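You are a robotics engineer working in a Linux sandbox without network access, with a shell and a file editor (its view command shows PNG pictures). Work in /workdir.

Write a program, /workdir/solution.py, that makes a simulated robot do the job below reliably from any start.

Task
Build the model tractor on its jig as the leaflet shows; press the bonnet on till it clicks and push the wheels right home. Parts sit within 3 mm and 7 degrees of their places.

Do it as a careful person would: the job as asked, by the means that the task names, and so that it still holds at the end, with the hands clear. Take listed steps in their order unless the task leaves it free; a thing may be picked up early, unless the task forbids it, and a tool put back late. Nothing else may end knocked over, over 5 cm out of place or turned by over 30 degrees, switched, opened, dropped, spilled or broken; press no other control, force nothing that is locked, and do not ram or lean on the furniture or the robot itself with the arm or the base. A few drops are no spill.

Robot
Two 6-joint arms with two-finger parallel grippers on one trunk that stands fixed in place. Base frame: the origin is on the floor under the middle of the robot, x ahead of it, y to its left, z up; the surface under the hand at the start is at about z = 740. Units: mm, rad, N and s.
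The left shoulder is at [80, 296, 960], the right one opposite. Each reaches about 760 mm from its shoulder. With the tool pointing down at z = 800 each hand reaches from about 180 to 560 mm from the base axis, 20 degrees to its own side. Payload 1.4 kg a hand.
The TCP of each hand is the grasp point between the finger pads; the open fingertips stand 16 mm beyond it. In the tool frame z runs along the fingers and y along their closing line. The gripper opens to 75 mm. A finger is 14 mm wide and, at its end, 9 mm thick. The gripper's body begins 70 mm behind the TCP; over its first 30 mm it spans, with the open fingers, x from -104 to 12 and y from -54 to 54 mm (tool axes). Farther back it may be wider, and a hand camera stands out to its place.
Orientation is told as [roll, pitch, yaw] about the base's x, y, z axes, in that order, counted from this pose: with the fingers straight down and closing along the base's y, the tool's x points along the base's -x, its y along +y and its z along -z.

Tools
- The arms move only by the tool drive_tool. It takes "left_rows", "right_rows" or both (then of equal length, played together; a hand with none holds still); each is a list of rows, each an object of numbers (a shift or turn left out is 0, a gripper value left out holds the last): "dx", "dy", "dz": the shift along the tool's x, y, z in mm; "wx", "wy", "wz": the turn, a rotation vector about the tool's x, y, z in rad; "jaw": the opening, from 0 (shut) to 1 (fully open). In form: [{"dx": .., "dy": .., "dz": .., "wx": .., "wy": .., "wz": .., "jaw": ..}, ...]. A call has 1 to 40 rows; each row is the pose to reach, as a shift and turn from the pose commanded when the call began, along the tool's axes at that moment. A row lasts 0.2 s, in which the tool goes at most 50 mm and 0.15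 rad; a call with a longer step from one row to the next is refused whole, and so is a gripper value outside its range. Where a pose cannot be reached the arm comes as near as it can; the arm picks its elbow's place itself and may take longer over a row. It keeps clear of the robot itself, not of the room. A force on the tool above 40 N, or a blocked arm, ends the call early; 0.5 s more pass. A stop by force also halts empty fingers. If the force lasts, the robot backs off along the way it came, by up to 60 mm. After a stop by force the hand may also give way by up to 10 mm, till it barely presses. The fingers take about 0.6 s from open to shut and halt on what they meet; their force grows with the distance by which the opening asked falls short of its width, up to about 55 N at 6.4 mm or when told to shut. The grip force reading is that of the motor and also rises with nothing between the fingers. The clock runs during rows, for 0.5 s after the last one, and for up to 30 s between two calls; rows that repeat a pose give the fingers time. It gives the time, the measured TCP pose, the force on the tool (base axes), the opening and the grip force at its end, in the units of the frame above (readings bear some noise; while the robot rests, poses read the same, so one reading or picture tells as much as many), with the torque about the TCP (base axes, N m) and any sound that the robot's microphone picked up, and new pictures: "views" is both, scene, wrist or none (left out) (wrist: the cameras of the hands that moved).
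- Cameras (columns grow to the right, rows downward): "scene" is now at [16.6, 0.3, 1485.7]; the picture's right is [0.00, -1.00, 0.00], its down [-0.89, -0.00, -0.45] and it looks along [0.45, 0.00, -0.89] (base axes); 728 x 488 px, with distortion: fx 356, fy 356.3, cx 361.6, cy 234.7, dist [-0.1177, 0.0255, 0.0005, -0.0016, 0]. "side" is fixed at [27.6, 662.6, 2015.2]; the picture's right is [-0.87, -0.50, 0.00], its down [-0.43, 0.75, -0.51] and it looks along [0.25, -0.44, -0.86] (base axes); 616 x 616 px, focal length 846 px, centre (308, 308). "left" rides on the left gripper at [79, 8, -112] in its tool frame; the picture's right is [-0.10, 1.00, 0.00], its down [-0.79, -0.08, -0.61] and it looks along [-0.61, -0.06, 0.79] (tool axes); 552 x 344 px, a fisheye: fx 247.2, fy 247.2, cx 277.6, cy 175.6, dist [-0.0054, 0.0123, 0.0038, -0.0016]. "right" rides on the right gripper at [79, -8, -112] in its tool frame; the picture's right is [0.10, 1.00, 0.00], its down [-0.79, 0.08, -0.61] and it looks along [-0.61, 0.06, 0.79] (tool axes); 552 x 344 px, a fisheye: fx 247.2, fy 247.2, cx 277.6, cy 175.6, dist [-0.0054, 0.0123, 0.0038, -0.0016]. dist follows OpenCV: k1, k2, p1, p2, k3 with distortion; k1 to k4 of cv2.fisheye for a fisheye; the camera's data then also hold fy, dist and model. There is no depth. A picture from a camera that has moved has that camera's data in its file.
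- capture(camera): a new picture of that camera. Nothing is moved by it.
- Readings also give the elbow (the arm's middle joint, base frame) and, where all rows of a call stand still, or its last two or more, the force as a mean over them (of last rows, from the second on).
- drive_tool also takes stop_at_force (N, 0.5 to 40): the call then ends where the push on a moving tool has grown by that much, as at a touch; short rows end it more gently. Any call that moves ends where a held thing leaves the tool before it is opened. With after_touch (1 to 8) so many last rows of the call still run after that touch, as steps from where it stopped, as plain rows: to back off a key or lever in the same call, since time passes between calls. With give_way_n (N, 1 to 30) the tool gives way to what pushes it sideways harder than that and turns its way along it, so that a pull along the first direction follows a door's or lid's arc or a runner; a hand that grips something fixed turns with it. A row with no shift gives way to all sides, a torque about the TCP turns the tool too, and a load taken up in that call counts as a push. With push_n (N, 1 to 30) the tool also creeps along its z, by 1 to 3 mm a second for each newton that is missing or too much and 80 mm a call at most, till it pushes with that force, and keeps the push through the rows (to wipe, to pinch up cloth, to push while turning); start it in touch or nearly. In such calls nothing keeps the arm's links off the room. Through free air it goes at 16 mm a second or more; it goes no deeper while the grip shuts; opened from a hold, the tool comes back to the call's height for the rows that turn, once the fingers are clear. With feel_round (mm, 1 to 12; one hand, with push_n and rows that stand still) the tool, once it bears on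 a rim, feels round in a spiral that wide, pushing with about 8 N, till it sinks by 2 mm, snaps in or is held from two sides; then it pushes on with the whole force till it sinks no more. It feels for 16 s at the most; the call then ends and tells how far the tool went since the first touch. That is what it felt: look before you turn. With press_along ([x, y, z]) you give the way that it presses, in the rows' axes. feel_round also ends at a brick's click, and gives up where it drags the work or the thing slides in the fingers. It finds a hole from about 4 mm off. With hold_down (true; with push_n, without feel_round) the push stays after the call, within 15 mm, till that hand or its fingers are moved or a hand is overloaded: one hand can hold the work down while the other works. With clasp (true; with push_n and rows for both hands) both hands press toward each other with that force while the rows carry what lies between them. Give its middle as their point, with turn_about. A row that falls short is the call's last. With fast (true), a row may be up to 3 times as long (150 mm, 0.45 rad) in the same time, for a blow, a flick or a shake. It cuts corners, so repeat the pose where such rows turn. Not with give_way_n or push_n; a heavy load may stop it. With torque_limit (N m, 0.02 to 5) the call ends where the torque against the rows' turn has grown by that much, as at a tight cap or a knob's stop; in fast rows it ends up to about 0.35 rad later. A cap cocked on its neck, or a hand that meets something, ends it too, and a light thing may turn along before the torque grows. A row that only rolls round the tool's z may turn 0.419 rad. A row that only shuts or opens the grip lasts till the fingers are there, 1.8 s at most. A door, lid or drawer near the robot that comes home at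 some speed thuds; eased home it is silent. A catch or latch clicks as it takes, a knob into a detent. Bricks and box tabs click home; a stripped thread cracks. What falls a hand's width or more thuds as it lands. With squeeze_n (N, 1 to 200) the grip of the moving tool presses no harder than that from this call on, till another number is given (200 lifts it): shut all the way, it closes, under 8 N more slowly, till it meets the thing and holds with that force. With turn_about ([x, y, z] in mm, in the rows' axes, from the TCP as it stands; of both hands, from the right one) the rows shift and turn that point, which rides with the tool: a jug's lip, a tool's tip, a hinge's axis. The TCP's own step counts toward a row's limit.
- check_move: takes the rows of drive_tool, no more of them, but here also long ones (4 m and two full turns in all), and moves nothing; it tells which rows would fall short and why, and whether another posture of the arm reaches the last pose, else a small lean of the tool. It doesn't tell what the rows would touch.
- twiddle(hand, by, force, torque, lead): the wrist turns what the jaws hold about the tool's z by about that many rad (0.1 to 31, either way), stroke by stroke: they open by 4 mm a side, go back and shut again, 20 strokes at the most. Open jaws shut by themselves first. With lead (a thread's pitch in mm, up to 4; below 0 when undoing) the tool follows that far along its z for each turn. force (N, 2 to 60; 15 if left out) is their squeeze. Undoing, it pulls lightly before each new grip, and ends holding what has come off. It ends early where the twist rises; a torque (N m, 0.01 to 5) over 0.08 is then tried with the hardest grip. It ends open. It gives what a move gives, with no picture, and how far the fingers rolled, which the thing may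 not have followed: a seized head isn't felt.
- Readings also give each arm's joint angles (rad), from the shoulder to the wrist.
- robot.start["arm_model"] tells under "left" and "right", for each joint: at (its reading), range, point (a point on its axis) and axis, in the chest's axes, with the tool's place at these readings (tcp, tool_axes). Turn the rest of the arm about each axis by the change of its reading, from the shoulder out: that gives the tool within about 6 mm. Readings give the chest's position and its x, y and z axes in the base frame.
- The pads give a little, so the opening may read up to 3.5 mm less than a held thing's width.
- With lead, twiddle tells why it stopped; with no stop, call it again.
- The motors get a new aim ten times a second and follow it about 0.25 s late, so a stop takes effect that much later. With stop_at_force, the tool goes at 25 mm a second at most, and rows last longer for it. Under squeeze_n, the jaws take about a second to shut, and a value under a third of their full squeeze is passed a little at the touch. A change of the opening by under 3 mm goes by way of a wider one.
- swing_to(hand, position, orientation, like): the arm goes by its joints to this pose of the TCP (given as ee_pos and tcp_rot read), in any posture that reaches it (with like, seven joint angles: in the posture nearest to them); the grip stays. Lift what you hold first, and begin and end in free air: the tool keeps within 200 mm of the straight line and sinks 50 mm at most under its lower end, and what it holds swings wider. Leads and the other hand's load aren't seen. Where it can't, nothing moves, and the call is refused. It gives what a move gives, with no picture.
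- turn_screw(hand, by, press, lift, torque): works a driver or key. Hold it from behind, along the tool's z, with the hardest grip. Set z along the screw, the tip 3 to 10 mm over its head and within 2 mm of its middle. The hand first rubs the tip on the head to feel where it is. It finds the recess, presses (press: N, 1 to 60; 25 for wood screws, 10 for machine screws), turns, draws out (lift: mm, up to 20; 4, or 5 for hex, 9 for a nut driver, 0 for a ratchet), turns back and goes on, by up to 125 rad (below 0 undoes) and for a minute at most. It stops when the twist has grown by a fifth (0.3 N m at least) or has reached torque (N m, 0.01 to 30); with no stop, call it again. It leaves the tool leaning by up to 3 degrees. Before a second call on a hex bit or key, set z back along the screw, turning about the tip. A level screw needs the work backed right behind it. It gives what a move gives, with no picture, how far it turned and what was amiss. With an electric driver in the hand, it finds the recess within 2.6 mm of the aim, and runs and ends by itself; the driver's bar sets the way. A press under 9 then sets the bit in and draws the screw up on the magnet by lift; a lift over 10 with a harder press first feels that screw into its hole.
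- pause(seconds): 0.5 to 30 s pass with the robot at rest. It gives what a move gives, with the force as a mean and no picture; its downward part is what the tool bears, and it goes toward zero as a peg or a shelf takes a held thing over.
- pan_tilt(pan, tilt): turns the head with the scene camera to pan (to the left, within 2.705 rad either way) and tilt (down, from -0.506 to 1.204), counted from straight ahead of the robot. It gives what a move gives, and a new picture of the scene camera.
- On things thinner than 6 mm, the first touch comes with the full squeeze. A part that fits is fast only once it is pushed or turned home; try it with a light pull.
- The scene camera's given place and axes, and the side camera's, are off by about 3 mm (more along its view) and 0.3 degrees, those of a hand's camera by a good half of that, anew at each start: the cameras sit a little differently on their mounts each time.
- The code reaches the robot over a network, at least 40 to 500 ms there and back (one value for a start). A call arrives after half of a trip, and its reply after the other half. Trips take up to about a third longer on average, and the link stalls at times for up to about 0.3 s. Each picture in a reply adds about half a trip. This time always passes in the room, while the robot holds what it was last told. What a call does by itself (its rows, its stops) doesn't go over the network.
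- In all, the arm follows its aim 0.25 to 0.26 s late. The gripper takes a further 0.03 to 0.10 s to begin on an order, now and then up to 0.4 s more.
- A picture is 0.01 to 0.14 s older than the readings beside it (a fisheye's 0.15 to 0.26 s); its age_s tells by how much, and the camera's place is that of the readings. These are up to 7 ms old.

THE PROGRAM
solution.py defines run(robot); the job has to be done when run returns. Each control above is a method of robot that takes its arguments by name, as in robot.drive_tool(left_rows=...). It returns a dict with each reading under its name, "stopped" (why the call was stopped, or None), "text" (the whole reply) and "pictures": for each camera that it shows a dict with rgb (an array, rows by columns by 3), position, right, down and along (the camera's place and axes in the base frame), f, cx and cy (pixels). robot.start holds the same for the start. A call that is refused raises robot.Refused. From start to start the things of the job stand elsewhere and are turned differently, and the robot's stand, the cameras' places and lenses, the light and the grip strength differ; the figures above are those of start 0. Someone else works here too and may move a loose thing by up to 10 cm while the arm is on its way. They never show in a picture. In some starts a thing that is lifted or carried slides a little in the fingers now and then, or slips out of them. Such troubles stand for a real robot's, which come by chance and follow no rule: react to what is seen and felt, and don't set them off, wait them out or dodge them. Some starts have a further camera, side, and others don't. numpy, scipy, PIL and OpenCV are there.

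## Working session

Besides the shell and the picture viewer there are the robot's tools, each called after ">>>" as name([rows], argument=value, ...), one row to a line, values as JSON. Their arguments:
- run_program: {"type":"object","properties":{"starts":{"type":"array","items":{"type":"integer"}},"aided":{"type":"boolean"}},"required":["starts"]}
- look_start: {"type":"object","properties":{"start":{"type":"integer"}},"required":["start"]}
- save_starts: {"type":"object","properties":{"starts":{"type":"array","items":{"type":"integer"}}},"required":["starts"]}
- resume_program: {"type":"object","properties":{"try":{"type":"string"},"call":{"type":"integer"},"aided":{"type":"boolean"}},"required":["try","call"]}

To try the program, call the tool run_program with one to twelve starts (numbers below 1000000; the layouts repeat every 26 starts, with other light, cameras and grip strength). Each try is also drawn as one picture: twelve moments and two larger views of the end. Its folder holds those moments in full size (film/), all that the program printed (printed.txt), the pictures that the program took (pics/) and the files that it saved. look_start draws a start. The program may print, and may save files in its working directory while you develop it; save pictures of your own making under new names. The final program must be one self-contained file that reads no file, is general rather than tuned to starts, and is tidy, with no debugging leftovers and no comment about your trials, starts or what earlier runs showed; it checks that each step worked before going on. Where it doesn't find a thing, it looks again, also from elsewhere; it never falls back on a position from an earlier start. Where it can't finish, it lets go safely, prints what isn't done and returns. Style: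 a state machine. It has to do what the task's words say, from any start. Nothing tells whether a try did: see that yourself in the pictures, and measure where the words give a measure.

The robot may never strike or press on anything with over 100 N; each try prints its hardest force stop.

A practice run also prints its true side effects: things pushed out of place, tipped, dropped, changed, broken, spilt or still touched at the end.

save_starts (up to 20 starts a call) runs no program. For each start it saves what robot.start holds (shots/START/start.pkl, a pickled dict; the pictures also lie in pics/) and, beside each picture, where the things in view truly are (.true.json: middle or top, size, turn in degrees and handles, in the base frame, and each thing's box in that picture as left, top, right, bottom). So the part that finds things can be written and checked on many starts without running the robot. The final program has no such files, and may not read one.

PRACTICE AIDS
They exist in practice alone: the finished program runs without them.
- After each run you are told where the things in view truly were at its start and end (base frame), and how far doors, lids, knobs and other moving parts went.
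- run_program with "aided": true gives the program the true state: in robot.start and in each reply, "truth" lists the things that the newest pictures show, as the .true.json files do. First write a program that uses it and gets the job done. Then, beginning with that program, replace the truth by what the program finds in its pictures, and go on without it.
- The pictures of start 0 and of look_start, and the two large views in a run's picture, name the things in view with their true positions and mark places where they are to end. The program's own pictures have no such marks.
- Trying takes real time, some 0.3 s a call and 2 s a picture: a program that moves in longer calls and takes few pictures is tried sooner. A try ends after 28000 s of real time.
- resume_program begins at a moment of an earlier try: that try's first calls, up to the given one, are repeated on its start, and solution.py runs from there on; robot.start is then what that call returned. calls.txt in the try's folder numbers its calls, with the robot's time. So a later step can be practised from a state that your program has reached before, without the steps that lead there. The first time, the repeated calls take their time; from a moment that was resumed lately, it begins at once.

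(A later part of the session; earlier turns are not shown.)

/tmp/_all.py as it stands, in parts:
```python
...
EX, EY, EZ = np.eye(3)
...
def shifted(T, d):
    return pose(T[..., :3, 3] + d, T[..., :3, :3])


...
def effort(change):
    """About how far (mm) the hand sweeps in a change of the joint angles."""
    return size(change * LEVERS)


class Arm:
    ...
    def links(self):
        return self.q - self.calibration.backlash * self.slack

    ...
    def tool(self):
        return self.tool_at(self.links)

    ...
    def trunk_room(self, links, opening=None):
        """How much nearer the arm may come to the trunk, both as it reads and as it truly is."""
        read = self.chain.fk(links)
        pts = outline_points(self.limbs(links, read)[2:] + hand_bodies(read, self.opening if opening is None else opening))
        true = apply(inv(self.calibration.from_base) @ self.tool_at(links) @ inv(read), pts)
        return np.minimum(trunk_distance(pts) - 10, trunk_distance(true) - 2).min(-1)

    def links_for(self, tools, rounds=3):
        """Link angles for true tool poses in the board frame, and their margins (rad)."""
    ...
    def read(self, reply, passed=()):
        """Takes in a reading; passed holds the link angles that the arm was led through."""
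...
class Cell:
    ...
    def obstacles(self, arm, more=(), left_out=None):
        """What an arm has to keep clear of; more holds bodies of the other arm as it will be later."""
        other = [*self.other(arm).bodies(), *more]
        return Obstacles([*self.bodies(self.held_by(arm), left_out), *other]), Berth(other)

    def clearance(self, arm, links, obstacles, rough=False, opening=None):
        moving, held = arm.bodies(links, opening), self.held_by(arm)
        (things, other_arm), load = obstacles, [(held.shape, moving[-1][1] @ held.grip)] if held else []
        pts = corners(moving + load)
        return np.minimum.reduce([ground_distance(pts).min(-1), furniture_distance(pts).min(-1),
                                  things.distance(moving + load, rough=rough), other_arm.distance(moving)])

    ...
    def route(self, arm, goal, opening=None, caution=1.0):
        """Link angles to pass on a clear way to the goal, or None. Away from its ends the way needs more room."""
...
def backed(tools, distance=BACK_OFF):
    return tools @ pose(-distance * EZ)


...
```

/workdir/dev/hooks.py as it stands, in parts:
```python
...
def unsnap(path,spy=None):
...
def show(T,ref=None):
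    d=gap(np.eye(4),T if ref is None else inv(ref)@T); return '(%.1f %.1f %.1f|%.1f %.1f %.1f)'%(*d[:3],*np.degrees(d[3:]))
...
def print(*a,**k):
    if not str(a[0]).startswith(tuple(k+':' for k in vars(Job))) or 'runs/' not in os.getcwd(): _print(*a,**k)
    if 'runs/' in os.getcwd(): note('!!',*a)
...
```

>>> run_program(starts=[159,162,164,167,172,175,174,181,169,171], aided=true)

```text
start 159: the program ran to its end; ended at 1601 s after 753 calls; force stops 0; side effects: none; picture: runs/037_start159/film.png
truly, at the start (base frame, mm): engine block middle [444.0, 208.0, 765.0], turned -52.0 degrees; radiator middle [499.0, 31.0, 770.0], turned -165.0 degrees; exhaust stack middle [425.0, 110.0, 776.0], turned -90.0 degrees; steering wheel middle [330.0, 334.0, 746.0], turned 123.0 degrees; tractor seat middle [288.0, 248.0, 769.0], turned 74.0 degrees; mudguard middle [569.0, 159.0, 758.0], turned 90.0 degrees; big rear wheel middle [290.0, -240.0, 791.0], turned -90.0 degrees; small front wheel middle [505.0, -185.0, 774.0], turned -90.0 degrees; mudguard middle [541.0, -367.0, 757.0], turned 3.0 degrees; big rear wheel middle [390.0, -300.0, 791.0], turned -90.0 degrees; small front wheel middle [505.0, -280.0, 774.0], turned -90.0 degrees; bonnet middle [360.0, 174.0, 766.0], turned -109.0 degrees; tractor chassis middle [370.0, -50.0, 816.0], turned -90.0 degrees; tractor kit board middle [405.0, -50.0, 769.0], turned -90.0 degrees; tractor leaflet middle [695.0, -50.0, 873.0], turned -90.0 degrees
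truly, at the end (base frame, mm): engine block middle [371.0, -10.0, 811.0], turned -90.0 degrees; radiator middle [371.0, 31.0, 816.0], turned 90.0 degrees; exhaust stack middle [372.0, 12.0, 870.0], turned 41.0 degrees; steering wheel middle [371.0, -65.0, 850.0], turned -91.0 degrees; tractor seat middle [371.0, -106.0, 833.0], turned -90.0 degrees; mudguard middle [335.0, -105.0, 829.0], turned 90.0 degrees; big rear wheel middle [324.0, -105.0, 800.0], turned -90.0 degrees; small front wheel middle [329.0, 20.0, 782.0], turned -90.0 degrees; mudguard middle [408.0, -104.0, 829.0], turned -90.0 degrees; big rear wheel middle [418.0, -104.0, 800.0], turned -89.0 degrees; small front wheel middle [412.0, 21.0, 782.0], turned -90.0 degrees; bonnet middle [372.0, -5.0, 838.0], turned -92.0 degrees; tractor chassis middle [371.0, -50.0, 816.0], turned -90.0 degrees
the front wheel is not right home
the bonnet is not right home
the bonnet is not right home
the tractor is built
rss 299 cpu 204

start 162: the program ran to its end; ended at 1417 s after 761 calls; force stops 0; side effects: none; picture: runs/037_start162/film.png
truly, at the start (base frame, mm): engine block middle [544.0, 321.0, 765.0], turned 164.0 degrees; radiator middle [328.0, 121.0, 760.0], turned 39.0 degrees; exhaust stack middle [525.0, 260.0, 776.0], turned -90.0 degrees; steering wheel middle [549.0, 394.0, 756.0], turned -180.0 degrees; tractor seat middle [730.0, 347.0, 759.0], turned 9.0 degrees; mudguard middle [595.0, 167.0, 759.0], turned 6.0 degrees; big rear wheel middle [390.0, -90.0, 791.0], turned -90.0 degrees; small front wheel middle [605.0, -35.0, 774.0], turned -90.0 degrees; mudguard middle [376.0, 66.0, 759.0], turned -90.0 degrees; big rear wheel middle [490.0, -150.0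, 791.0], turned -90.0 degrees; small front wheel middle [605.0, -130.0, 774.0], turned -90.0 degrees; bonnet middle [424.0, 273.0, 766.0], turned 28.0 degrees; tractor chassis middle [470.0, 100.0, 816.0], turned -90.0 degrees; tractor kit board middle [505.0, 100.0, 769.0], turned -90.0 degrees
truly, at the end (base frame, mm): engine block middle [471.0, 140.0, 811.0], turned 90.0 degrees; radiator middle [470.0, 181.0, 816.0], turned -90.0 degrees; exhaust stack middle [472.0, 162.0, 870.0], turned -147.0 degrees; steering wheel middle [471.0, 84.0, 850.0], turned 171.0 degrees; tractor seat middle [471.0, 44.0, 833.0], turned -90.0 degrees; mudguard middle [435.0, 45.0, 829.0], turned 91.0 degrees; big rear wheel middle [424.0, 45.0, 800.0], turned -90.0 degrees; small front wheel middle [512.0, 171.0, 782.0], turned -90.0 degrees; mudguard middle [508.0, 45.0, 829.0], turned -90.0 degrees; big rear wheel middle [518.0, 46.0, 800.0], turned -90.0 degrees; small front wheel middle [429.0, 170.0, 782.0], turned -90.0 degrees; bonnet middle [471.0, 145.0, 838.0], turned -90.0 degrees
the tractor is built
rss 296 cpu 220

start 164: the program ran to its end; ended at 1163 s after 662 calls; force stops 0; side effects: none; picture: runs/037_start164/film.png
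truly, at the start (base frame, mm): engine block middle [511.0, -18.0, 765.0], turned 60.0 degrees; radiator middle [420.0, 295.0, 770.0], turned 170.0 degrees; exhaust stack middle [425.0, 210.0, 776.0], turned -90.0 degrees; steering wheel middle [456.0, 415.0, 746.0], turned 43.0 degrees; tractor seat middle [502.0, 307.0, 769.0], turned -119.0 degrees; mudguard middle [532.0, 211.0, 759.0], turned -177.0 degrees; big rear wheel middle [290.0, -140.0, 791.0], turned -90.0 degrees; small front wheel middle [505.0, -85.0, 774.0], turned -90.0 degrees; mudguard middle [441.0, -213.0, 755.0], turned -91.0 degrees; big rear wheel middle [390.0, -200.0, 791.0], turned -90.0 degrees; small front wheel middle [505.0, -180.0, 774.0], turned -90.0 degrees; bonnet middle [355.0, 256.0, 766.0], turned -90.0 degrees; tractor chassis middle [370.0, 50.0, 816.0], turned -90.0 degrees; tractor kit board middle [405.0, 50.0, 769.0], turned -90.0 degrees
truly, at the end (base frame, mm): engine block middle [370.0, 90.0, 811.0], turned 90.0 degrees; radiator middle [370.0, 131.0, 816.0], turned 90.0 degrees; exhaust stack middle [371.0, 112.0, 870.0], turned -102.0 degrees; steering wheel middle [370.0, 34.0, 850.0], turned -90.0 degrees; tractor seat middle [371.0, -6.0, 833.0], turned -90.0 degrees; mudguard middle [408.0, -4.0, 829.0], turned -90.0 degrees; big rear wheel middle [324.0, -5.0, 800.0], turned -88.0 degrees; small front wheel middle [329.0, 120.0, 782.0], turned 91.0 degrees; mudguard middle [334.0, -5.0, 829.0], turned 90.0 degrees; big rear wheel middle [418.0, -4.0, 800.0], turned -90.0 degrees; small front wheel middle [411.0, 121.0, 782.0], turned -90.0 degrees; bonnet middle [370.0, 95.0, 838.0], turned -90.0 degrees
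the tractor is built
rss 309 cpu 184

start 167: the program ran to its end; ended at 1794 s after 870 calls; force stops 0; side effects: none; picture: runs/037_start167/film.png
truly, at the start (base frame, mm): engine block middle [253.0, 255.0, 765.0], turned -34.0 degrees; radiator middle [342.0, 443.0, 760.0], turned -31.0 degrees; exhaust stack middle [425.0, 260.0, 776.0], turned -90.0 degrees; steering wheel middle [474.0, 367.0, 756.0], turned -38.0 degrees; tractor seat middle [539.0, 350.0, 769.0], turned -156.0 degrees; mudguard middle [479.0, 151.0, 759.0], turned -164.0 degrees; big rear wheel middle [290.0, -90.0, 791.0], turned -90.0 degrees; small front wheel middle [505.0, -35.0, 774.0], turned -90.0 degrees; mudguard middle [230.0, 103.0, 756.0], turned -108.0 degrees; big rear wheel middle [390.0, -150.0, 791.0], turned -90.0 degrees; small front wheel middle [505.0, -130.0, 774.0], turned -90.0 degrees; bonnet middle [345.0, 346.0, 766.0], turned -74.0 degrees; tractor chassis middle [370.0, 100.0, 816.0], turned -90.0 degrees; tractor kit board middle [405.0, 100.0, 769.0], turned -90.0 degrees
truly, at the end (base frame, mm): engine block middle [370.0, 140.0, 811.0], turned 90.0 degrees; radiator middle [370.0, 181.0, 816.0], turned -90.0 degrees; exhaust stack middle [371.0, 162.0, 870.0], turned -76.0 degrees; steering wheel middle [371.0, 84.0, 850.0], turned 32.0 degrees; tractor seat middle [371.0, 44.0, 833.0], turned -90.0 degrees; mudguard middle [335.0, 45.0, 829.0], turned 90.0 degrees; big rear wheel middle [324.0, 45.0, 800.0], turned -90.0 degrees; small front wheel middle [411.0, 170.0, 782.0], turned -90.0 degrees; mudguard middle [408.0, 45.0, 829.0], turned -90.0 degrees; big rear wheel middle [418.0, 45.0, 800.0], turned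 -90.0 degrees; small front wheel middle [330.0, 170.0, 782.0], turned -92.0 degrees; bonnet middle [371.0, 145.0, 838.0], turned -89.0 degrees; tractor chassis middle [371.0, 100.0, 816.0], turned -90.0 degrees
the bonnet is not right home
the chassis hangs on the side of its jig
the tractor is built
rss 287 cpu 226

start 172: the program ran to its end; ended at 1361 s after 716 calls; force stops 0; side effects: none; picture: runs/037_start172/film.png
truly, at the start (base frame, mm): engine block middle [314.0, 93.0, 751.0], turned 93.0 degrees; radiator middle [401.0, 291.0, 770.0], turned 135.0 degrees; exhaust stack middle [525.0, 160.0, 776.0], turned -90.0 degrees; steering wheel middle [512.0, 298.0, 756.0], turned -129.0 degrees; tractor seat middle [432.0, 362.0, 759.0], turned 108.0 degrees; mudguard middle [500.0, -149.0, 759.0], turned 165.0 degrees; big rear wheel middle [390.0, -190.0, 791.0], turned -90.0 degrees; small front wheel middle [605.0, -135.0, 774.0], turned -90.0 degrees; mudguard middle [353.0, -8.0, 759.0], turned 0.0 degrees; big rear wheel middle [490.0, -250.0, 791.0], turned -90.0 degrees; small front wheel middle [605.0, -230.0, 774.0], turned -90.0 degrees; bonnet middle [455.0, 206.0, 766.0], turned -90.0 degrees; tractor chassis middle [470.0, 0.0, 816.0], turned -90.0 degrees; tractor kit board middle [505.0, 0.0, 769.0], turned -90.0 degrees
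truly, at the end (base frame, mm): engine block middle [471.0, 40.0, 811.0], turned 90.0 degrees; radiator middle [470.0, 82.0, 816.0], turned 90.0 degrees; exhaust stack middle [471.0, 62.0, 870.0], turned -11.0 degrees; steering wheel middle [471.0, -16.0, 850.0], turned 147.0 degrees; tractor seat middle [471.0, -56.0, 833.0], turned -90.0 degrees; mudguard middle [434.0, -55.0, 829.0], turned 90.0 degrees; big rear wheel middle [424.0, -55.0, 800.0], turned -90.0 degrees; small front wheel middle [511.0, 71.0, 782.0], turned 90.0 degrees; mudguard middle [508.0, -54.0, 829.0], turned -90.0 degrees; big rear wheel middle [518.0, -54.0, 800.0], turned -90.0 degrees; small front wheel middle [429.0, 70.0, 782.0], turned -89.0 degrees; bonnet middle [470.0, 45.0, 838.0], turned -90.0 degrees
the tractor is built
rss 319 cpu 186

start 175: the program ran to its end; ended at 1865 s after 1042 calls; force stops 0; side effects: none; picture: runs/037_start175/film.png
truly, at the start (base frame, mm): engine block middle [299.0, 189.0, 765.0], turned 159.0 degrees; radiator middle [333.0, 20.0, 770.0], turned -16.0 degrees; exhaust stack middle [475.0, 110.0, 776.0], turned -90.0 degrees; steering wheel middle [513.0, 190.0, 756.0], turned 12.0 degrees; tractor seat middle [266.0, -11.0, 759.0], turned 146.0 degrees; mudguard middle [499.0, -222.0, 759.0], turned -155.0 degrees; big rear wheel middle [340.0, -240.0, 791.0], turned -90.0 degrees; small front wheel middle [555.0, -185.0, 774.0], turned -90.0 degrees; mudguard middle [539.0, 3.0, 759.0], turned -166.0 degrees; big rear wheel middle [440.0, -300.0, 791.0], turned -90.0 degrees; small front wheel middle [555.0, -280.0, 774.0], turned -90.0 degrees; bonnet middle [405.0, 156.0, 766.0], turned -90.0 degrees
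truly, at the end (base frame, mm): engine block middle [420.0, -11.0, 811.0], turned -90.0 degrees; radiator middle [420.0, 30.0, 816.0], turned -90.0 degrees; exhaust stack middle [419.0, 11.0, 870.0], turned -167.0 degrees; steering wheel middle [421.0, -67.0, 850.0], turned 29.0 degrees; tractor seat middle [421.0, -107.0, 833.0], turned -90.0 degrees; mudguard middle [458.0, -105.0, 829.0], turned -90.0 degrees; big rear wheel middle [374.0, -106.0, 800.0], turned -89.0 degrees; small front wheel middle [380.0, 19.0, 782.0], turned 91.0 degrees; mudguard middle [384.0, -106.0, 829.0], turned 90.0 degrees; big rear wheel middle [469.0, -105.0, 800.0], turned -90.0 degrees; small front wheel middle [461.0, 20.0, 782.0], turned -90.0 degrees; bonnet middle [420.0, -6.0, 838.0], turned -90.0 degrees; tractor chassis middle [421.0, -51.0, 816.0], turned -90.0 degrees
the tractor is built
rss 313 cpu 235

start 174: the program ran to its end; ended at 2000 s after 935 calls; force stops 0; side effects: none; picture: runs/037_start174/film.png
truly, at the start (base frame, mm): engine block middle [396.0, 139.0, 765.0], turned 112.0 degrees; radiator middle [381.0, 222.0, 760.0], turned 138.0 degrees; exhaust stack middle [575.0, 210.0, 776.0], turned -90.0 degrees; steering wheel middle [565.0, 327.0, 756.0], turned 83.0 degrees; tractor seat middle [489.0, 351.0, 769.0], turned -26.0 degrees; mudguard middle [683.0, 255.0, 759.0], turned -73.0 degrees; big rear wheel middle [440.0, -140.0, 791.0], turned -90.0 degrees; small front wheel middle [655.0, -85.0, 774.0], turned -90.0 degrees; mudguard middle [408.0, 32.0, 759.0], turned 122.0 degrees; big rear wheel middle [540.0, -200.0, 791.0], turned -90.0 degrees; small front wheel middle [655.0, -180.0, 774.0], turned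 -90.0 degrees; bonnet middle [505.0, 256.0, 766.0], turned -90.0 degrees
truly, at the end (base frame, mm): engine block middle [520.0, 90.0, 811.0], turned 90.0 degrees; radiator middle [519.0, 131.0, 816.0], turned 90.0 degrees; exhaust stack middle [519.0, 112.0, 870.0], turned -70.0 degrees; steering wheel middle [520.0, 34.0, 850.0], turned 30.0 degrees; tractor seat middle [520.0, -6.0, 833.0], turned -90.0 degrees; mudguard middle [484.0, -5.0, 829.0], turned 90.0 degrees; big rear wheel middle [473.0, -5.0, 800.0], turned -90.0 degrees; small front wheel middle [562.0, 121.0, 782.0], turned -90.0 degrees; mudguard middle [557.0, -4.0, 829.0], turned -90.0 degrees; big rear wheel middle [567.0, -4.0, 800.0], turned -90.0 degrees; small front wheel middle [477.0, 120.0, 782.0], turned -90.0 degrees; bonnet middle [520.0, 95.0, 838.0], turned -90.0 degrees
the tractor is built
rss 301 cpu 270

start 181: the program ran to its end; ended at 972 s after 577 calls; force stops 0; side effects: none; picture: runs/037_start181/film.png
truly, at the start (base frame, mm): engine block middle [403.0, 199.0, 765.0], turned -173.0 degrees; radiator middle [599.0, 342.0, 770.0], turned 125.0 degrees; exhaust stack middle [575.0, 210.0, 776.0], turned -90.0 degrees; steering wheel middle [548.0, 337.0, 756.0], turned -15.0 degrees; tractor seat middle [697.0, 204.0, 769.0], turned 178.0 degrees; mudguard middle [409.0, 18.0, 759.0], turned -169.0 degrees; big rear wheel middle [440.0, -140.0, 791.0], turned -90.0 degrees; small front wheel middle [655.0, -85.0, 774.0], turned -90.0 degrees; mudguard middle [522.0, 174.0, 759.0], turned -11.0 degrees; big rear wheel middle [540.0, -200.0, 791.0], turned -90.0 degrees; small front wheel middle [655.0, -180.0, 774.0], turned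 -90.0 degrees; bonnet middle [505.0, 256.0, 766.0], turned -90.0 degrees
truly, at the end (base frame, mm): engine block middle [526.0, 90.0, 811.0], turned 89.0 degrees; radiator middle [527.0, 131.0, 816.0], turned 89.0 degrees; exhaust stack middle [526.0, 113.0, 870.0], turned -44.0 degrees; steering wheel middle [525.0, 35.0, 850.0], turned -91.0 degrees; tractor seat middle [524.0, -6.0, 833.0], turned -91.0 degrees; mudguard middle [561.0, -5.0, 829.0], turned -91.0 degrees; big rear wheel middle [443.0, -139.0, 792.0], turned -91.0 degrees; small front wheel middle [659.0, -86.0, 774.0], turned -91.0 degrees; mudguard middle [487.0, -3.0, 829.0], turned 89.0 degrees; big rear wheel middle [543.0, -200.0, 792.0], turned -91.0 degrees; small front wheel middle [658.0, -181.0, 774.0], turned -91.0 degrees; bonnet middle [526.0, 96.0, 838.0], turned -91.0 degrees; tractor chassis middle [525.0, 51.0, 816.0], turned -91.0 degrees; tractor kit board middle [560.0, 50.0, 769.0], turned -91.0 degrees; tractor leaflet middle [840.0, 42.0, 873.0], turned -90.0 degrees
not done: front wheel, right; front wheel, left; rear wheel, right; rear wheel, left
rss 313 cpu 102

start 169: the program ran to its end; ended at 1364 s after 708 calls; force stops 0; side effects: none; picture: runs/037_start169/film.png
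truly, at the start (base frame, mm): engine block middle [479.0, 327.0, 761.0], turned 59.0 degrees; radiator middle [349.0, 183.0, 770.0], turned 176.0 degrees; exhaust stack middle [525.0, 160.0, 776.0], turned -90.0 degrees; steering wheel middle [573.0, 176.0, 756.0], turned 20.0 degrees; tractor seat middle [565.0, 119.0, 769.0], turned 150.0 degrees; mudguard middle [348.0, 7.0, 759.0], turned 112.0 degrees; big rear wheel middle [390.0, -190.0, 791.0], turned -90.0 degrees; small front wheel middle [605.0, -135.0, 774.0], turned -90.0 degrees; mudguard middle [563.0, 323.0, 757.0], turned -78.0 degrees; big rear wheel middle [490.0, -250.0, 791.0], turned -90.0 degrees; small front wheel middle [605.0, -230.0, 774.0], turned -90.0 degrees; bonnet middle [472.0, 157.0, 766.0], turned 107.0 degrees
truly, at the end (base frame, mm): engine block middle [470.0, 40.0, 811.0], turned -90.0 degrees; radiator middle [470.0, 81.0, 816.0], turned 90.0 degrees; exhaust stack middle [472.0, 62.0, 870.0], turned -12.0 degrees; steering wheel middle [471.0, -16.0, 850.0], turned -86.0 degrees; tractor seat middle [471.0, -56.0, 833.0], turned -90.0 degrees; mudguard middle [434.0, -55.0, 829.0], turned 90.0 degrees; big rear wheel middle [424.0, -55.0, 800.0], turned -90.0 degrees; small front wheel middle [511.0, 71.0, 782.0], turned -90.0 degrees; mudguard middle [508.0, -55.0, 829.0], turned -90.0 degrees; big rear wheel middle [518.0, -54.0, 800.0], turned -90.0 degrees; small front wheel middle [429.0, 70.0, 782.0], turned -89.0 degrees; bonnet middle [470.0, 45.0, 838.0], turned -90.0 degrees
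the tractor is built
rss 324 cpu 185

start 171: the program ran to its end; ended at 1647 s after 892 calls; force stops 0; side effects: none; picture: runs/037_start171/film.png
truly, at the start (base frame, mm): engine block middle [328.0, 305.0, 755.0], turned 91.0 degrees; radiator middle [522.0, 346.0, 770.0], turned -35.0 degrees; exhaust stack middle [525.0, 210.0, 776.0], turned -90.0 degrees; steering wheel middle [476.0, 368.0, 747.0], turned 164.0 degrees; tractor seat middle [571.0, 290.0, 769.0], turned -178.0 degrees; mudguard middle [593.0, 102.0, 759.0], turned 88.0 degrees; big rear wheel middle [390.0, -140.0, 791.0], turned -90.0 degrees; small front wheel middle [605.0, -85.0, 774.0], turned -90.0 degrees; mudguard middle [526.0, -91.0, 759.0], turned 42.0 degrees; big rear wheel middle [490.0, -200.0, 791.0], turned -90.0 degrees; small front wheel middle [605.0, -180.0, 774.0], turned -90.0 degrees; bonnet middle [455.0, 256.0, 766.0], turned -90.0 degrees
truly, at the end (base frame, mm): engine block middle [470.0, 90.0, 811.0], turned -90.0 degrees; radiator middle [470.0, 131.0, 816.0], turned -90.0 degrees; exhaust stack middle [470.0, 112.0, 870.0], turned 45.0 degrees; steering wheel middle [470.0, 34.0, 850.0], turned 171.0 degrees; tractor seat middle [471.0, -6.0, 833.0], turned -90.0 degrees; mudguard middle [434.0, -5.0, 829.0], turned 90.0 degrees; big rear wheel middle [423.0, -5.0, 800.0], turned -90.0 degrees; small front wheel middle [429.0, 120.0, 782.0], turned -90.0 degrees; mudguard middle [507.0, -4.0, 829.0], turned -90.0 degrees; big rear wheel middle [517.0, -4.0, 800.0], turned -90.0 degrees; small front wheel middle [511.0, 121.0, 782.0], turned -90.0 degrees; bonnet middle [470.0, 95.0, 838.0], turned -89.0 degrees
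the tractor is built
rss 315 cpu 234
```

```bash
cd /workdir; for s in 159 162 164 167 172 175 174 169 171; do echo "== $s"; grep -n '!!\|heard\|SHORT' runs/037_start$s/log.txt | grep -v "tractor is built\|rss" | cut -c1-130; done; echo; tail -75 runs/037_start181/log.txt | cut -c1-170
```

```text
== 159
87:   >> 179 heard: snap
312:   >> 575 heard: pop
322:!! the front wheel is not right home
336:!! the bonnet is not right home
340:   >> 613 heard: snap
349:   >> 624 heard: pop
355:!! the bonnet is not right home
358:   >> 633 heard: snap
== 162
51:  SHORT row 7: the arm would meet the other arm; short by 8.0 mm and 0.017 rad; no clear posture reaches the last pose
52:!! enter: the left arm cannot go that way
58:  SHORT row 25: the arm would meet the other arm; short by 5.0 mm and 0.017 rad; another posture of the arm reaches th
84:  SHORT row 30: the arm would meet the other arm; short by 28.0 mm and 0.07 rad; no clear posture reaches the last pos
94:   >> 195 heard: snap
== 164
73:  SHORT row 29: the arm would meet the robot's body; short by 6.0 mm and 0.0 rad; another posture of the arm reaches t
80:   >> 162 heard: snap
== 167
51:!! enter: the engine does not go in
60:!! enter: the left hand was short of its aim
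123:   >> 248 heard: snap
138:!! the bonnet is not right home
150:!! push_home: the right hand was stopped in row 15 (right hand): the arm was blocked; the commanded pose is now the measured o
163:!! the chassis hangs on the side of its jig
252:!! examine: the mudguard is not where it seemed to be
263:!! take: the right hand was short of its aim
== 172
94:   >> 197 heard: snap
140:  SHORT row 18: the arm would meet the other arm; short by 24.0 mm and 0.07 rad; another posture of the arm reaches th
== 175
71:!! enter: the engine does not go in
100:!! enter: the engine does not go in
149:   >> 388 heard: snap
259:!! enter: the left hand is at the end of its reach
317:!! take: the left hand does not get to its place
336:!! enter: the mudguard has turned in the hand
== 174
86:   >> 168 heard: snap
215:!! take: the left hand does not get to its place
246:!! enter: the mudguard has turned in the hand
313:!! enter: the left hand is at the end of its reach
322:!! enter: the left hand is at the end of its reach
331:!! hand_over: the front wheel is not in the hand as it should be
== 169
25:  SHORT row 20: the arm would meet the other arm; short by 22.0 mm and 0.052 rad; another posture of the arm reaches t
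26:  SHORT row 20: the arm would meet the other arm; short by 16.0 mm and 0.035 rad; another posture of the arm reaches t
27:  SHORT row 20: the arm would meet the other arm; short by 9.0 mm and 0.017 rad; another posture of the arm reaches th
97:   >> 198 heard: snap
== 171
20:!! examine: the radiator is not where it seemed to be
30:!! examine: the radiator is not where it seemed to be
40:!! examine: the radiator is not where it seemed to be
50:!! examine: the radiator is not where it seemed to be
125:   >> 295 heard: snap

  down (-2.3 -2.2 -2.4|0.2 -0.4 0.4)
  leaves 13.0 -0.35 [ 0.5  5.2  5.2  5.9  8.8 13.4 18.8 22. ]
  identify mudguard mudguard q0.81 e0.71 (-67.1 200.3 2.1|34.5 -84.9 35.1)
  plan 1.0 take/left insert/left
[507] take mudguard, left
  refit (-0.8 0.4 -0.9|-0.1 -1.3 -0.1) 0.73 124 pics/556_left.png
  reach [ 0.4  3.8 -3.7] [ 0.  -0.3  0.2]
  reach [-2.6  1.1 -3.1] [-0.2  1.2  0. ]
  reach [ 1.4  2.9 -3.6] [-0.3 -0.7  0.5]
!! take: the left hand does not get to its place
[519] recover mudguard, left
[522] choose mudguard, left
  board [-5.2 -0.1] 0.68
[526] examine mudguard, left
  identify mudguard mudguard q0.91 e0.77 (-67.1 200.4 2.1|34.6 -84.9 35.4)
  plan 2.8 take/left insert/left
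[532] take mudguard, left
  refit (-0.4 0.0 0.1|-0.1 -0.2 -0.7) 0.69 133 pics/579_left.png
  reach [ 0.3 -1.5  3. ] [-0.2 -0.3 -0.3]
  reach [-0.4  0.8 -0.2] [-0.2 -0.3  0.2]
  width 1.9 of 3.0 (-2.0 1.0 0.0|-0.2 0.1 0.2)
  grip (0.1 -0.6 0.4|-0.3 0.0 0.5) [61.9 62.2 59.5 61.9] 125 pics/587_left.png
  plan 1.7 insert/left
[543] insert mudguard, left
  grip (-0.4 -1.4 -0.2|0.2 0.1 3.6) [71.3 70.8 70.4 71.1] 229 pics/596_right.png
[551] enter mudguard, left
  hover [-0.4 1.2 12.7|0.6 0.3 -0.5] 0.73 0.57 bias [-0.2  0.8 -2.3] [ 0.4  0.2 -0. ] (0.8 1.0 -0.1|-0.0 0.0 0.2) 2
  peck [ 0.  0. -0.] -1.6 [ 0.5 -0.4 -0. ] [0.5 -0.3 8.4|-0.8 -0.6 0.6] 0.72 0.56 pics/604_right.png
  wiggle -7.5 [ 0.3 -0.4  0. ] 0.72 0.55 (0.3 0.9 0.1|-0.1 -0.0 -0.5)
[563] push_home mudguard, left
  pressed 5 [0.1 -0.2 0.6|0.6 0.2 -0.6] 0.71 0.56 [-1.2, -1.0, -3.2] base (0.2 0.9 0.0|-0.1 -0.0 -0.4) pics/612_right.png
[567] release mudguard, left
  leaves 26.0 0.0 [ 3.6  9.2 12.1 13.3 16.1 20.1 15.   9. ]
!! release: the left hand is at the end of its reach
[569] recover mudguard, left
[569] check mudguard, left
  seating mudguard, left [1.2 -0.6 1.6|-0.7 -6.4 -0.5] 0.73 182 pics/620_right.png
[575] tick_off mudguard, left
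   truth chassis [525.0, 51.0, 816.0] -91.0 0
[575] choose front wheel, right
!! choose: the left hand is at the end of its reach
[577] recover front wheel, right
[577] choose front wheel, right
!! choose: the left hand is at the end of its reach
[577] recover front wheel, right
[577] choose front wheel, right
!! choose: the left hand is at the end of its reach
[577] recover front wheel, right
[577] choose front wheel, right
!! choose: the left hand is at the end of its reach
[577] recover front wheel, right
[577] choose front wheel, right
!! choose: the left hand is at the end of its reach
[577] recover front wheel, right
[577] choose front wheel, right
!! choose: the left hand is at the end of its reach
[577] recover front wheel, right
[577] choose front wheel, right
!! choose: the left hand is at the end of its reach
[577] recover front wheel, right
[577] choose front wheel, right
!! choose: the left hand is at the end of its reach
[577] recover front wheel, right
[577] choose front wheel, right
!! choose: the left hand is at the end of its reach
[577] recover front wheel, right
[577] choose front wheel, right
!! choose: the left hand is at the end of its reach
[577] recover front wheel, right
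[577] choose front wheel, right
!! choose: the left hand is at the end of its reach
[577] give_up front wheel, right
[577] finish front wheel, right
!! not done: front wheel, right; front wheel, left; rear wheel, right; rear wheel, left
!! rss 313 cpu 102
```

```bash
cd /workdir; cat src/20_kinematics.py; cat > /tmp/t.py <<'E'
exec(open('/workdir/dev/world.py').read())
np.set_printoptions(precision=3)
for n in ('0543_insert','0551_enter','0567_release','0569_recover','0577_give_up'):
    job=unsnap(f'/workdir/runs/037_start181/snap_{n}.pkl')[0]; c=job.cell; a=c.arms[0]
    print(n,a.links,a.links_for(a.tool),show(a.tool),a.tool[:3,2],a.opening)
print(a.chain.lo,a.chain.hi)
for d in (5,10,20,30): print(d,a.links_for(backed(a.tool,d)),a.links_for(shifted(a.tool,d*EZ))[1])
print(c.route(a,a.home), c.clearance(a,a.links[None],c.obstacles(a)),a.trunk_room(a.links[None]), effort(c.arms[1].links-c.arms[1].home))
E
OMP_NUM_THREADS=1 timeout 300 python3 /tmp/t.py
```

```text
# ----------------------------------------------------------------------------------------------
# Kinematics of one arm (base frame)
# ----------------------------------------------------------------------------------------------
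JOINTS = [0, 1, 3, 4, 5, 6]


def read_pose(reply, side):
    return pose(reply[side + '_ee_pos'], Rotation.from_euler('xyz', reply[side + '_tcp_rot']).as_matrix() @ TOOL_DOWN)


def cross_matrix(a):
    return np.array([[0, -a[2], a[1]], [a[2], 0, -a[0]], [-a[1], a[0], 0]])


def angle_about(axis, u, v):
    """The turn about the axis that takes u nearest to v."""
    return np.arctan2(np.cross(u, v) @ axis, (u * v).sum(-1) - (u @ axis) * (v @ axis))


def swung(axis, angle, v):
    c, s = np.cos(angle)[..., None], np.sin(angle)[..., None]
    return v * c + np.cross(axis, v) * s + axis * np.asarray(v @ axis)[..., None] * (1 - c)


class Chain:
    """Forward and inverse kinematics; joint angles may come in batches."""

    def __init__(self, start, side):
        model = start['arm_model'][side]
        chest = pose(start['chest position'], np.array(start['chest axes'], float).T)
        self.at = np.array(model['at'])[JOINTS]
        self.lo, self.hi = np.array(model['range'])[JOINTS].T
        self.axes = unit(np.array(model['axis'])[JOINTS] @ chest[:3, :3].T)
        self.points = apply(chest, np.array(model['point'])[JOINTS])
        self.tool = chest @ pose(model['tcp'], Rotation.from_matrix(np.array(model['tool_axes']).T).as_matrix())
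        self.K = [cross_matrix(a) for a in self.axes]

    def frames(self, q):
        """Tool poses, and the joints' axes and points."""
        q = np.asarray(q, float)
        R, p = np.broadcast_to(np.eye(3), q.shape[:-1] + (3, 3)), np.zeros(q.shape[:-1] + (3,))
        axes, points = [], []
        for i, K in enumerate(self.K):
            axes.append(R @ self.axes[i])
            points.append(R @ self.points[i] + p)
            a = (q[..., i] - self.at[i])[..., None, None]
            R = R @ (np.eye(3) + np.sin(a) * K + (1 - np.cos(a)) * (K @ K))
            p = points[-1] - R @ self.points[i]
        T = np.zeros(q.shape[:-1] + (4, 4))
        T[..., :3, :3], T[..., :3, 3], T[..., 3, 3] = R @ self.tool[:3, :3], R @ self.tool[:3, 3] + p, 1
        return T, np.stack(axes, -2), np.stack(points, -2)

    def fk(self, q):
        return self.frames(q)[0]

    def ik(self, T):
        """Joint angles for tool poses (elbow up), and each one's margin (rad) to the ends of its travel."""
        a, P = self.axes, self.points
        wrist = P[5] + a[5] * np.dot(P[4] - P[5], a[5])
        W = T[..., :3, :3] @ apply(inv(self.tool), wrist) + T[..., :3, 3]
        d0 = angle_about(a[0], wrist - P[0], W - P[0])
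        W = P[0] + swung(a[0], -d0, W - P[0])
        roll = swung(a[0], -d0, T[..., :3, :3] @ (self.tool[:3, :3].T @ a[5]))
        side = swung(a[0], -d0, T[..., :3, :3] @ (self.tool[:3, :3].T @ a[4]))
        lean = np.cross(a[4], a[5]) @ a[1]
        d4 = np.sign(lean) * (np.arcsin(np.clip(roll @ a[1], -1, 1)) - np.arcsin(a[5] @ a[1]))
        pitch = angle_about(a[1], swung(a[4], d4, a[5]), roll)
        d5 = angle_about(a[5], a[4], swung(a[4], -d4, swung(a[1], -pitch, side)))
        flat = np.eye(3) - np.outer(a[1], a[1])
        reach = (W - swung(a[1], pitch, wrist - P[3]) - P[1]) @ flat
        upper, fore = (P[2] - P[1]) @ flat, (P[3] - P[2]) @ flat
        cosine = ((reach ** 2).sum(-1) - upper @ upper - fore @ fore) / (2 * size(upper) * size(fore))
        bend = np.arccos(np.clip(cosine, -1, 1))
        d2 = bend - angle_about(a[1], upper, fore)
        d1 = angle_about(a[1], upper + swung(a[1], d2, fore), reach)
        q = self.at + np.stack([d0, d1, d2, pitch - d1 - d2, d4, d5], -1)
        middle = (self.lo + self.hi) / 2
        q = (q - middle + np.pi) % (2 * np.pi) - np.pi + middle
        margin = np.minimum(np.minimum(q - self.lo, self.hi - q).min(-1), 0.5 * (bend - 0.25))
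        return q, np.minimum(margin, np.minimum(1 - cosine, 1 + cosine) * 20)
0543_insert [ 0.119  0.421  2.076  0.275  1.236 -0.636] (array([ 0.119,  0.421,  2.076,  0.275,  1.236, -0.636]), array(0.793)) (-97.1 175.0 49.5|60.6 144.6 -13.4) [ 0.291 -0.299 -0.909] 1.9
0551_enter [ 0.924  0.948  2.025 -1.389  2.882  1.603] (array([ 0.924,  0.948,  2.025, -1.388,  2.882,  1.604]), array(0.148)) (-46.3 -54.1 127.5|-79.9 50.4 -50.1) [ 0.903  0.43  -0.008] 2.1
0567_release [ 0.914  1.04   2.056 -1.546  2.776  1.565] (array([ 0.914,  1.04 ,  2.056, -1.546,  2.776,  1.566]), array(-0.01)) (-51.3 -57.2 98.6|-77.4 55.0 -54.3) [ 0.942  0.335 -0.003] 2.1
0569_recover [ 0.914  1.044  2.049 -1.548  2.772  1.567] (array([ 0.914,  1.044,  2.048, -1.548,  2.772,  1.567]), array(-0.012)) (-50.3 -59.0 99.1|-77.4 54.9 -54.8) [ 0.943  0.332 -0.002] 29.1
0577_give_up [ 0.912  1.04   2.051 -1.541  2.771  1.572] (array([ 0.912,  1.04 ,  2.051, -1.541,  2.771,  1.572]), array(-0.005)) (-50.1 -58.5 99.4|-77.5 54.9 -54.7) [ 0.943  0.332 -0.003] 29.1
[-2.583 -1.536  0.035 -1.536  0.035 -2.059] [3.019 2.059 3.054 1.536 3.107 2.059]
5 (array([ 0.925,  1.038,  2.058, -1.545,  2.783,  1.573]), array(-0.009)) 0.005580841987253837
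10 (array([ 0.937,  1.036,  2.065, -1.549,  2.795,  1.575]), array(-0.013)) 0.01680241964936169
20 (array([ 0.962,  1.032,  2.078, -1.555,  2.82 ,  1.577]), array(-0.019)) 0.0404659023706917
30 (array([ 0.987,  1.028,  2.09 , -1.559,  2.845,  1.581]), array(-0.023)) 0.06569258193043526
None [1.143] [39.875] 3.0735117872227375
```

View /workdir/runs/037_start181/film.png

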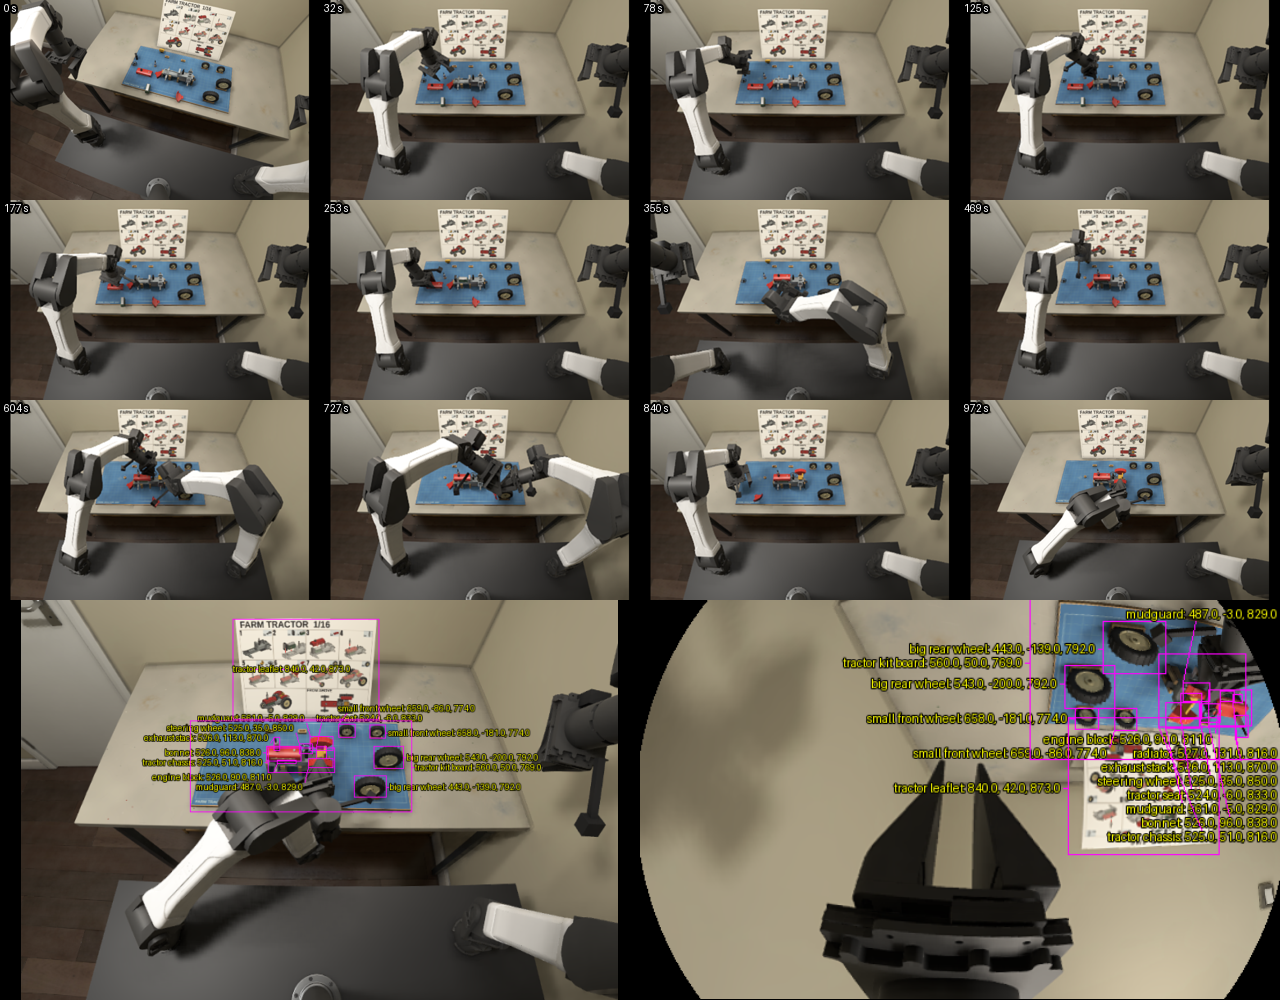

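```bash
cd /workdir; grep -n "def shifted" -A6 src/10_geometry.py; grep -n "def pose" -A9 src/10_geometry.py; sed -n 296,362p runs/037_start159/log.txt | grep -v "board \[\|truth" | cut -c1-170
```

```text
58:def shifted(T, d):
59-    return pose(T[..., :3, 3] + d, T[..., :3, :3])
60-
61-
62-def gap(A, B):
63-    """The nudge that takes A to B."""
64-    return np.concatenate([B[..., :3, 3] - A[..., :3, 3], turn_of(B[..., :3, :3] @ flip(A[..., :3, :3]))], -1)
32:def pose(p=(0, 0, 0), R=np.eye(3)):
33-    T = np.zeros(np.broadcast_shapes(np.shape(p)[:-1], np.shape(R)[:-2]) + (4, 4))
34-    T[..., :3, :3], T[..., :3, 3], T[..., 3, 3] = R, p, 1
35-    return T
36-
37-
38-def spin(axis, degrees, p=(0, 0, 0)):
39-    return pose(p, turn(unit(axis) * deg(degrees)[..., None]))
40-
41-
  grip (0.0 0.0 0.1|-0.2 0.1 -0.2) [52.8 52.6 47.1 52.7] 179 pics/598_right.png
  finds (0.1 0.2 -0.0|30.1 0.0 -0.2) 0.53 > 0.54 177 2
[549] enter front wheel, left
  leaning 0.45 0.46 (1.5 0.4 0.6|-0.0 -1.9 0.5)
  hover [-22.8 1.6 -3.0|0.3 0.0 0.2] 0.48 0.45 bias [-1.3  1.7 -2.9] [ 0.3 -0.   0.1] (-0.1 0.3 -0.2|-0.0 -0.1 0.2) 2
  leaning 0.46 0.47 (2.0 0.3 0.8|-0.1 -1.7 0.2)
  peck [0. 0. 0.] -0.0 [-0.  -0.5 -0.4] [-16.4 -0.5 -0.3|0.1 0.7 0.2] 0.49 0.46 pics/607_right.png
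  leaning 0.41 0.47 (2.9 0.3 0.9|-0.0 -3.4 0.0)
  wiggle -0.1 [ 0.   0.2 -2.1] 0.53 0.41 (0.2 0.2 -0.2|-0.0 -0.2 -0.3)
  leaning 0.47 0.48 (1.8 0.3 0.6|-0.0 -1.6 0.1)
  peck [-0.   0.1  0.1] -4.0 [ 0.   0.2 -0.1] [-12.4 0.2 -0.2|-0.0 -0.2 -0.2] 0.48 0.47 pics/615_right.png
[565] push_home front wheel, left
  leaning 0.42 0.43 (1.4 0.4 0.6|-0.1 -1.3 -0.2)
  pressed 3 [-2.4 0.2 -0.1|0.0 0.1 -0.7] 0.48 0.42 [-4.8, -0.5, 2.3] base (0.2 0.4 0.0|-0.0 0.0 -0.3) pics/619_right.png
  leaning 0.42 0.43 (1.3 0.4 0.5|-0.1 -1.3 -0.2)
  pressed 4 [-2.1 0.1 -0.3|-0.1 -0.2 -0.4] 0.48 0.42 [-0.3, 0.2, 4.9] base (0.1 0.4 0.0|-0.0 0.0 -0.3) pics/623_right.png
   >> 575 heard: pop
  leaning 0.40 0.42 (1.4 0.6 0.4|-0.3 -1.6 -0.2)
  pressed 4 [-0.0 0.4 -0.2|0.5 0.7 0.2] 0.50 0.40 [-2.4, -0.7, 0.6] base (0.1 0.6 -0.1|-0.1 -0.1 -0.3) pics/627_right.png
[577] release front wheel, left
  leaves 3.5 0.35 [-3.1 -1.8 -0.5  3.   8.7 12.4 16.  20.5]
  leaning 0.44 0.45 (1.9 0.6 0.5|0.2 -2.0 -0.2)
  seating front wheel, left [-3.2 -0.3 -0.7|0.1 0.1 0.5] 0.61 177 pics/633_right.png
[583] check front wheel, left
  seating front wheel, left [-3.2 0.2 -0.5|-0.1 -0.5 0.5] 0.64 332 pics/640_right.png
[589] grip_again front wheel, left
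!! the front wheel is not right home
  refit (0.3 -0.2 -0.1|0.0 0.1 0.2) 0.62 67 pics/645_left.png
  reach [-0.6  0.4 -0.8] [-0.2  0.2  0.2]
  width 12.1 of 11.9 (-1.3 1.7 0.3|-0.2 0.0 -0.1)
[597] push_home front wheel, left
  grip (0.2 0.4 -1.0|0.0 -0.1 0.0) [56.9 58.5 32.  55.6] 58 pics/651_left.png
  pressed 3 [0.3 -0.5 -1.0|0.5 0.0 -1.2] 0.58 0.52 [-3.0, -0.2, 2.9] base (-0.2 0.6 0.1|0.0 -0.0 -0.2) pics/651_left.png
[600] release front wheel, left
  leaves 3.5 0.35 [-3.6 -2.3  0.3  4.7  9.8 11.6 15.3 20.1]
  seating front wheel, left [-2.1 -0.3 -0.6|0.1 -0.4 0.2] 0.54 56 pics/656_left.png
[605] tick_off front wheel, left
[605] choose rear wheel, right
[605] grip_again bonnet
!! the bonnet is not right home
  refit (1.7 -0.8 0.9|0.6 0.6 -3.5) 0.70 166 pics/659_left.png
  reach [-1.2  2.2  0.3] [0.7 0.2 0.1]
  reach [-0.9 -0.3  0.4] [ 0.1  0.2 -0.3]
   >> 613 heard: snap
  width 36.0 of 36.2 (0.4 0.6 0.6|-0.1 0.1 -0.2)
[613] push_home bonnet
  grip (-0.0 -0.2 0.0|-0.1 0.0 0.0) [55.8 56.8 57.  56.4] 155 pics/668_left.png
  pressed 14 [1.9 0.7 1.2|0.9 -0.6 -2.2] 0.56 0.60 [2.5, -4.1, 1.0] base (-0.2 -0.4 0.0|-0.0 0.0 0.3) pics/668_left.png
  pressed 22 [1.7 0.9 1.3|0.1 -0.6 -2.3] 0.56 0.61 [5.3, -5.8, 2.2] base (-0.1 -0.2 0.1|-0.0 -0.0 0.3) pics/671_left.png
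  pressed 31 [1.8 0.6 1.1|0.7 -0.2 -2.4] 0.56 0.61 [4.3, -4.0, 5.6] base (-0.0 -0.2 0.0|-0.0 0.0 0.3) pics/674_left.png
[622] release bonnet
  leaves 26.0 0.0 [ 9.4 12.5 12.5 13.1 16.  19.9 21.1 21. ]
   >> 624 heard: pop
  seating bonnet [1.6 0.4 1.2|0.7 0.7 -2.6] 0.70 168 pics/679_left.png
[627] tick_off bonnet
[627] choose rear wheel, right
[627] grip_again bonnet
!! the bonnet is not right home
  refit (0.0 0.2 0.3|0.2 0.1 0.1) 0.69 165 pics/682_left.png
  reach [-1.   0.3  0.5] [ 0.3  0.3 -0.2]
   >> 633 heard: snap
  width 35.9 of 36.2 (-0.3 0.6 0.4|-0.5 -0.0 -0.2)
[633] push_home bonnet
  grip (-0.1 -2.2 -1.0|0.8 -0.0 -0.1) [57.9 59.6 59.5 58.2] 152 pics/688_left.png
  pressed 14 [1.8 0.9 0.9|0.6 -0.1 -2.2] 0.60 0.60 [2.5, -3.0, 1.2] base (0.1 -0.2 0.0|-0.0 0.0 0.5) pics/688_left.png
```

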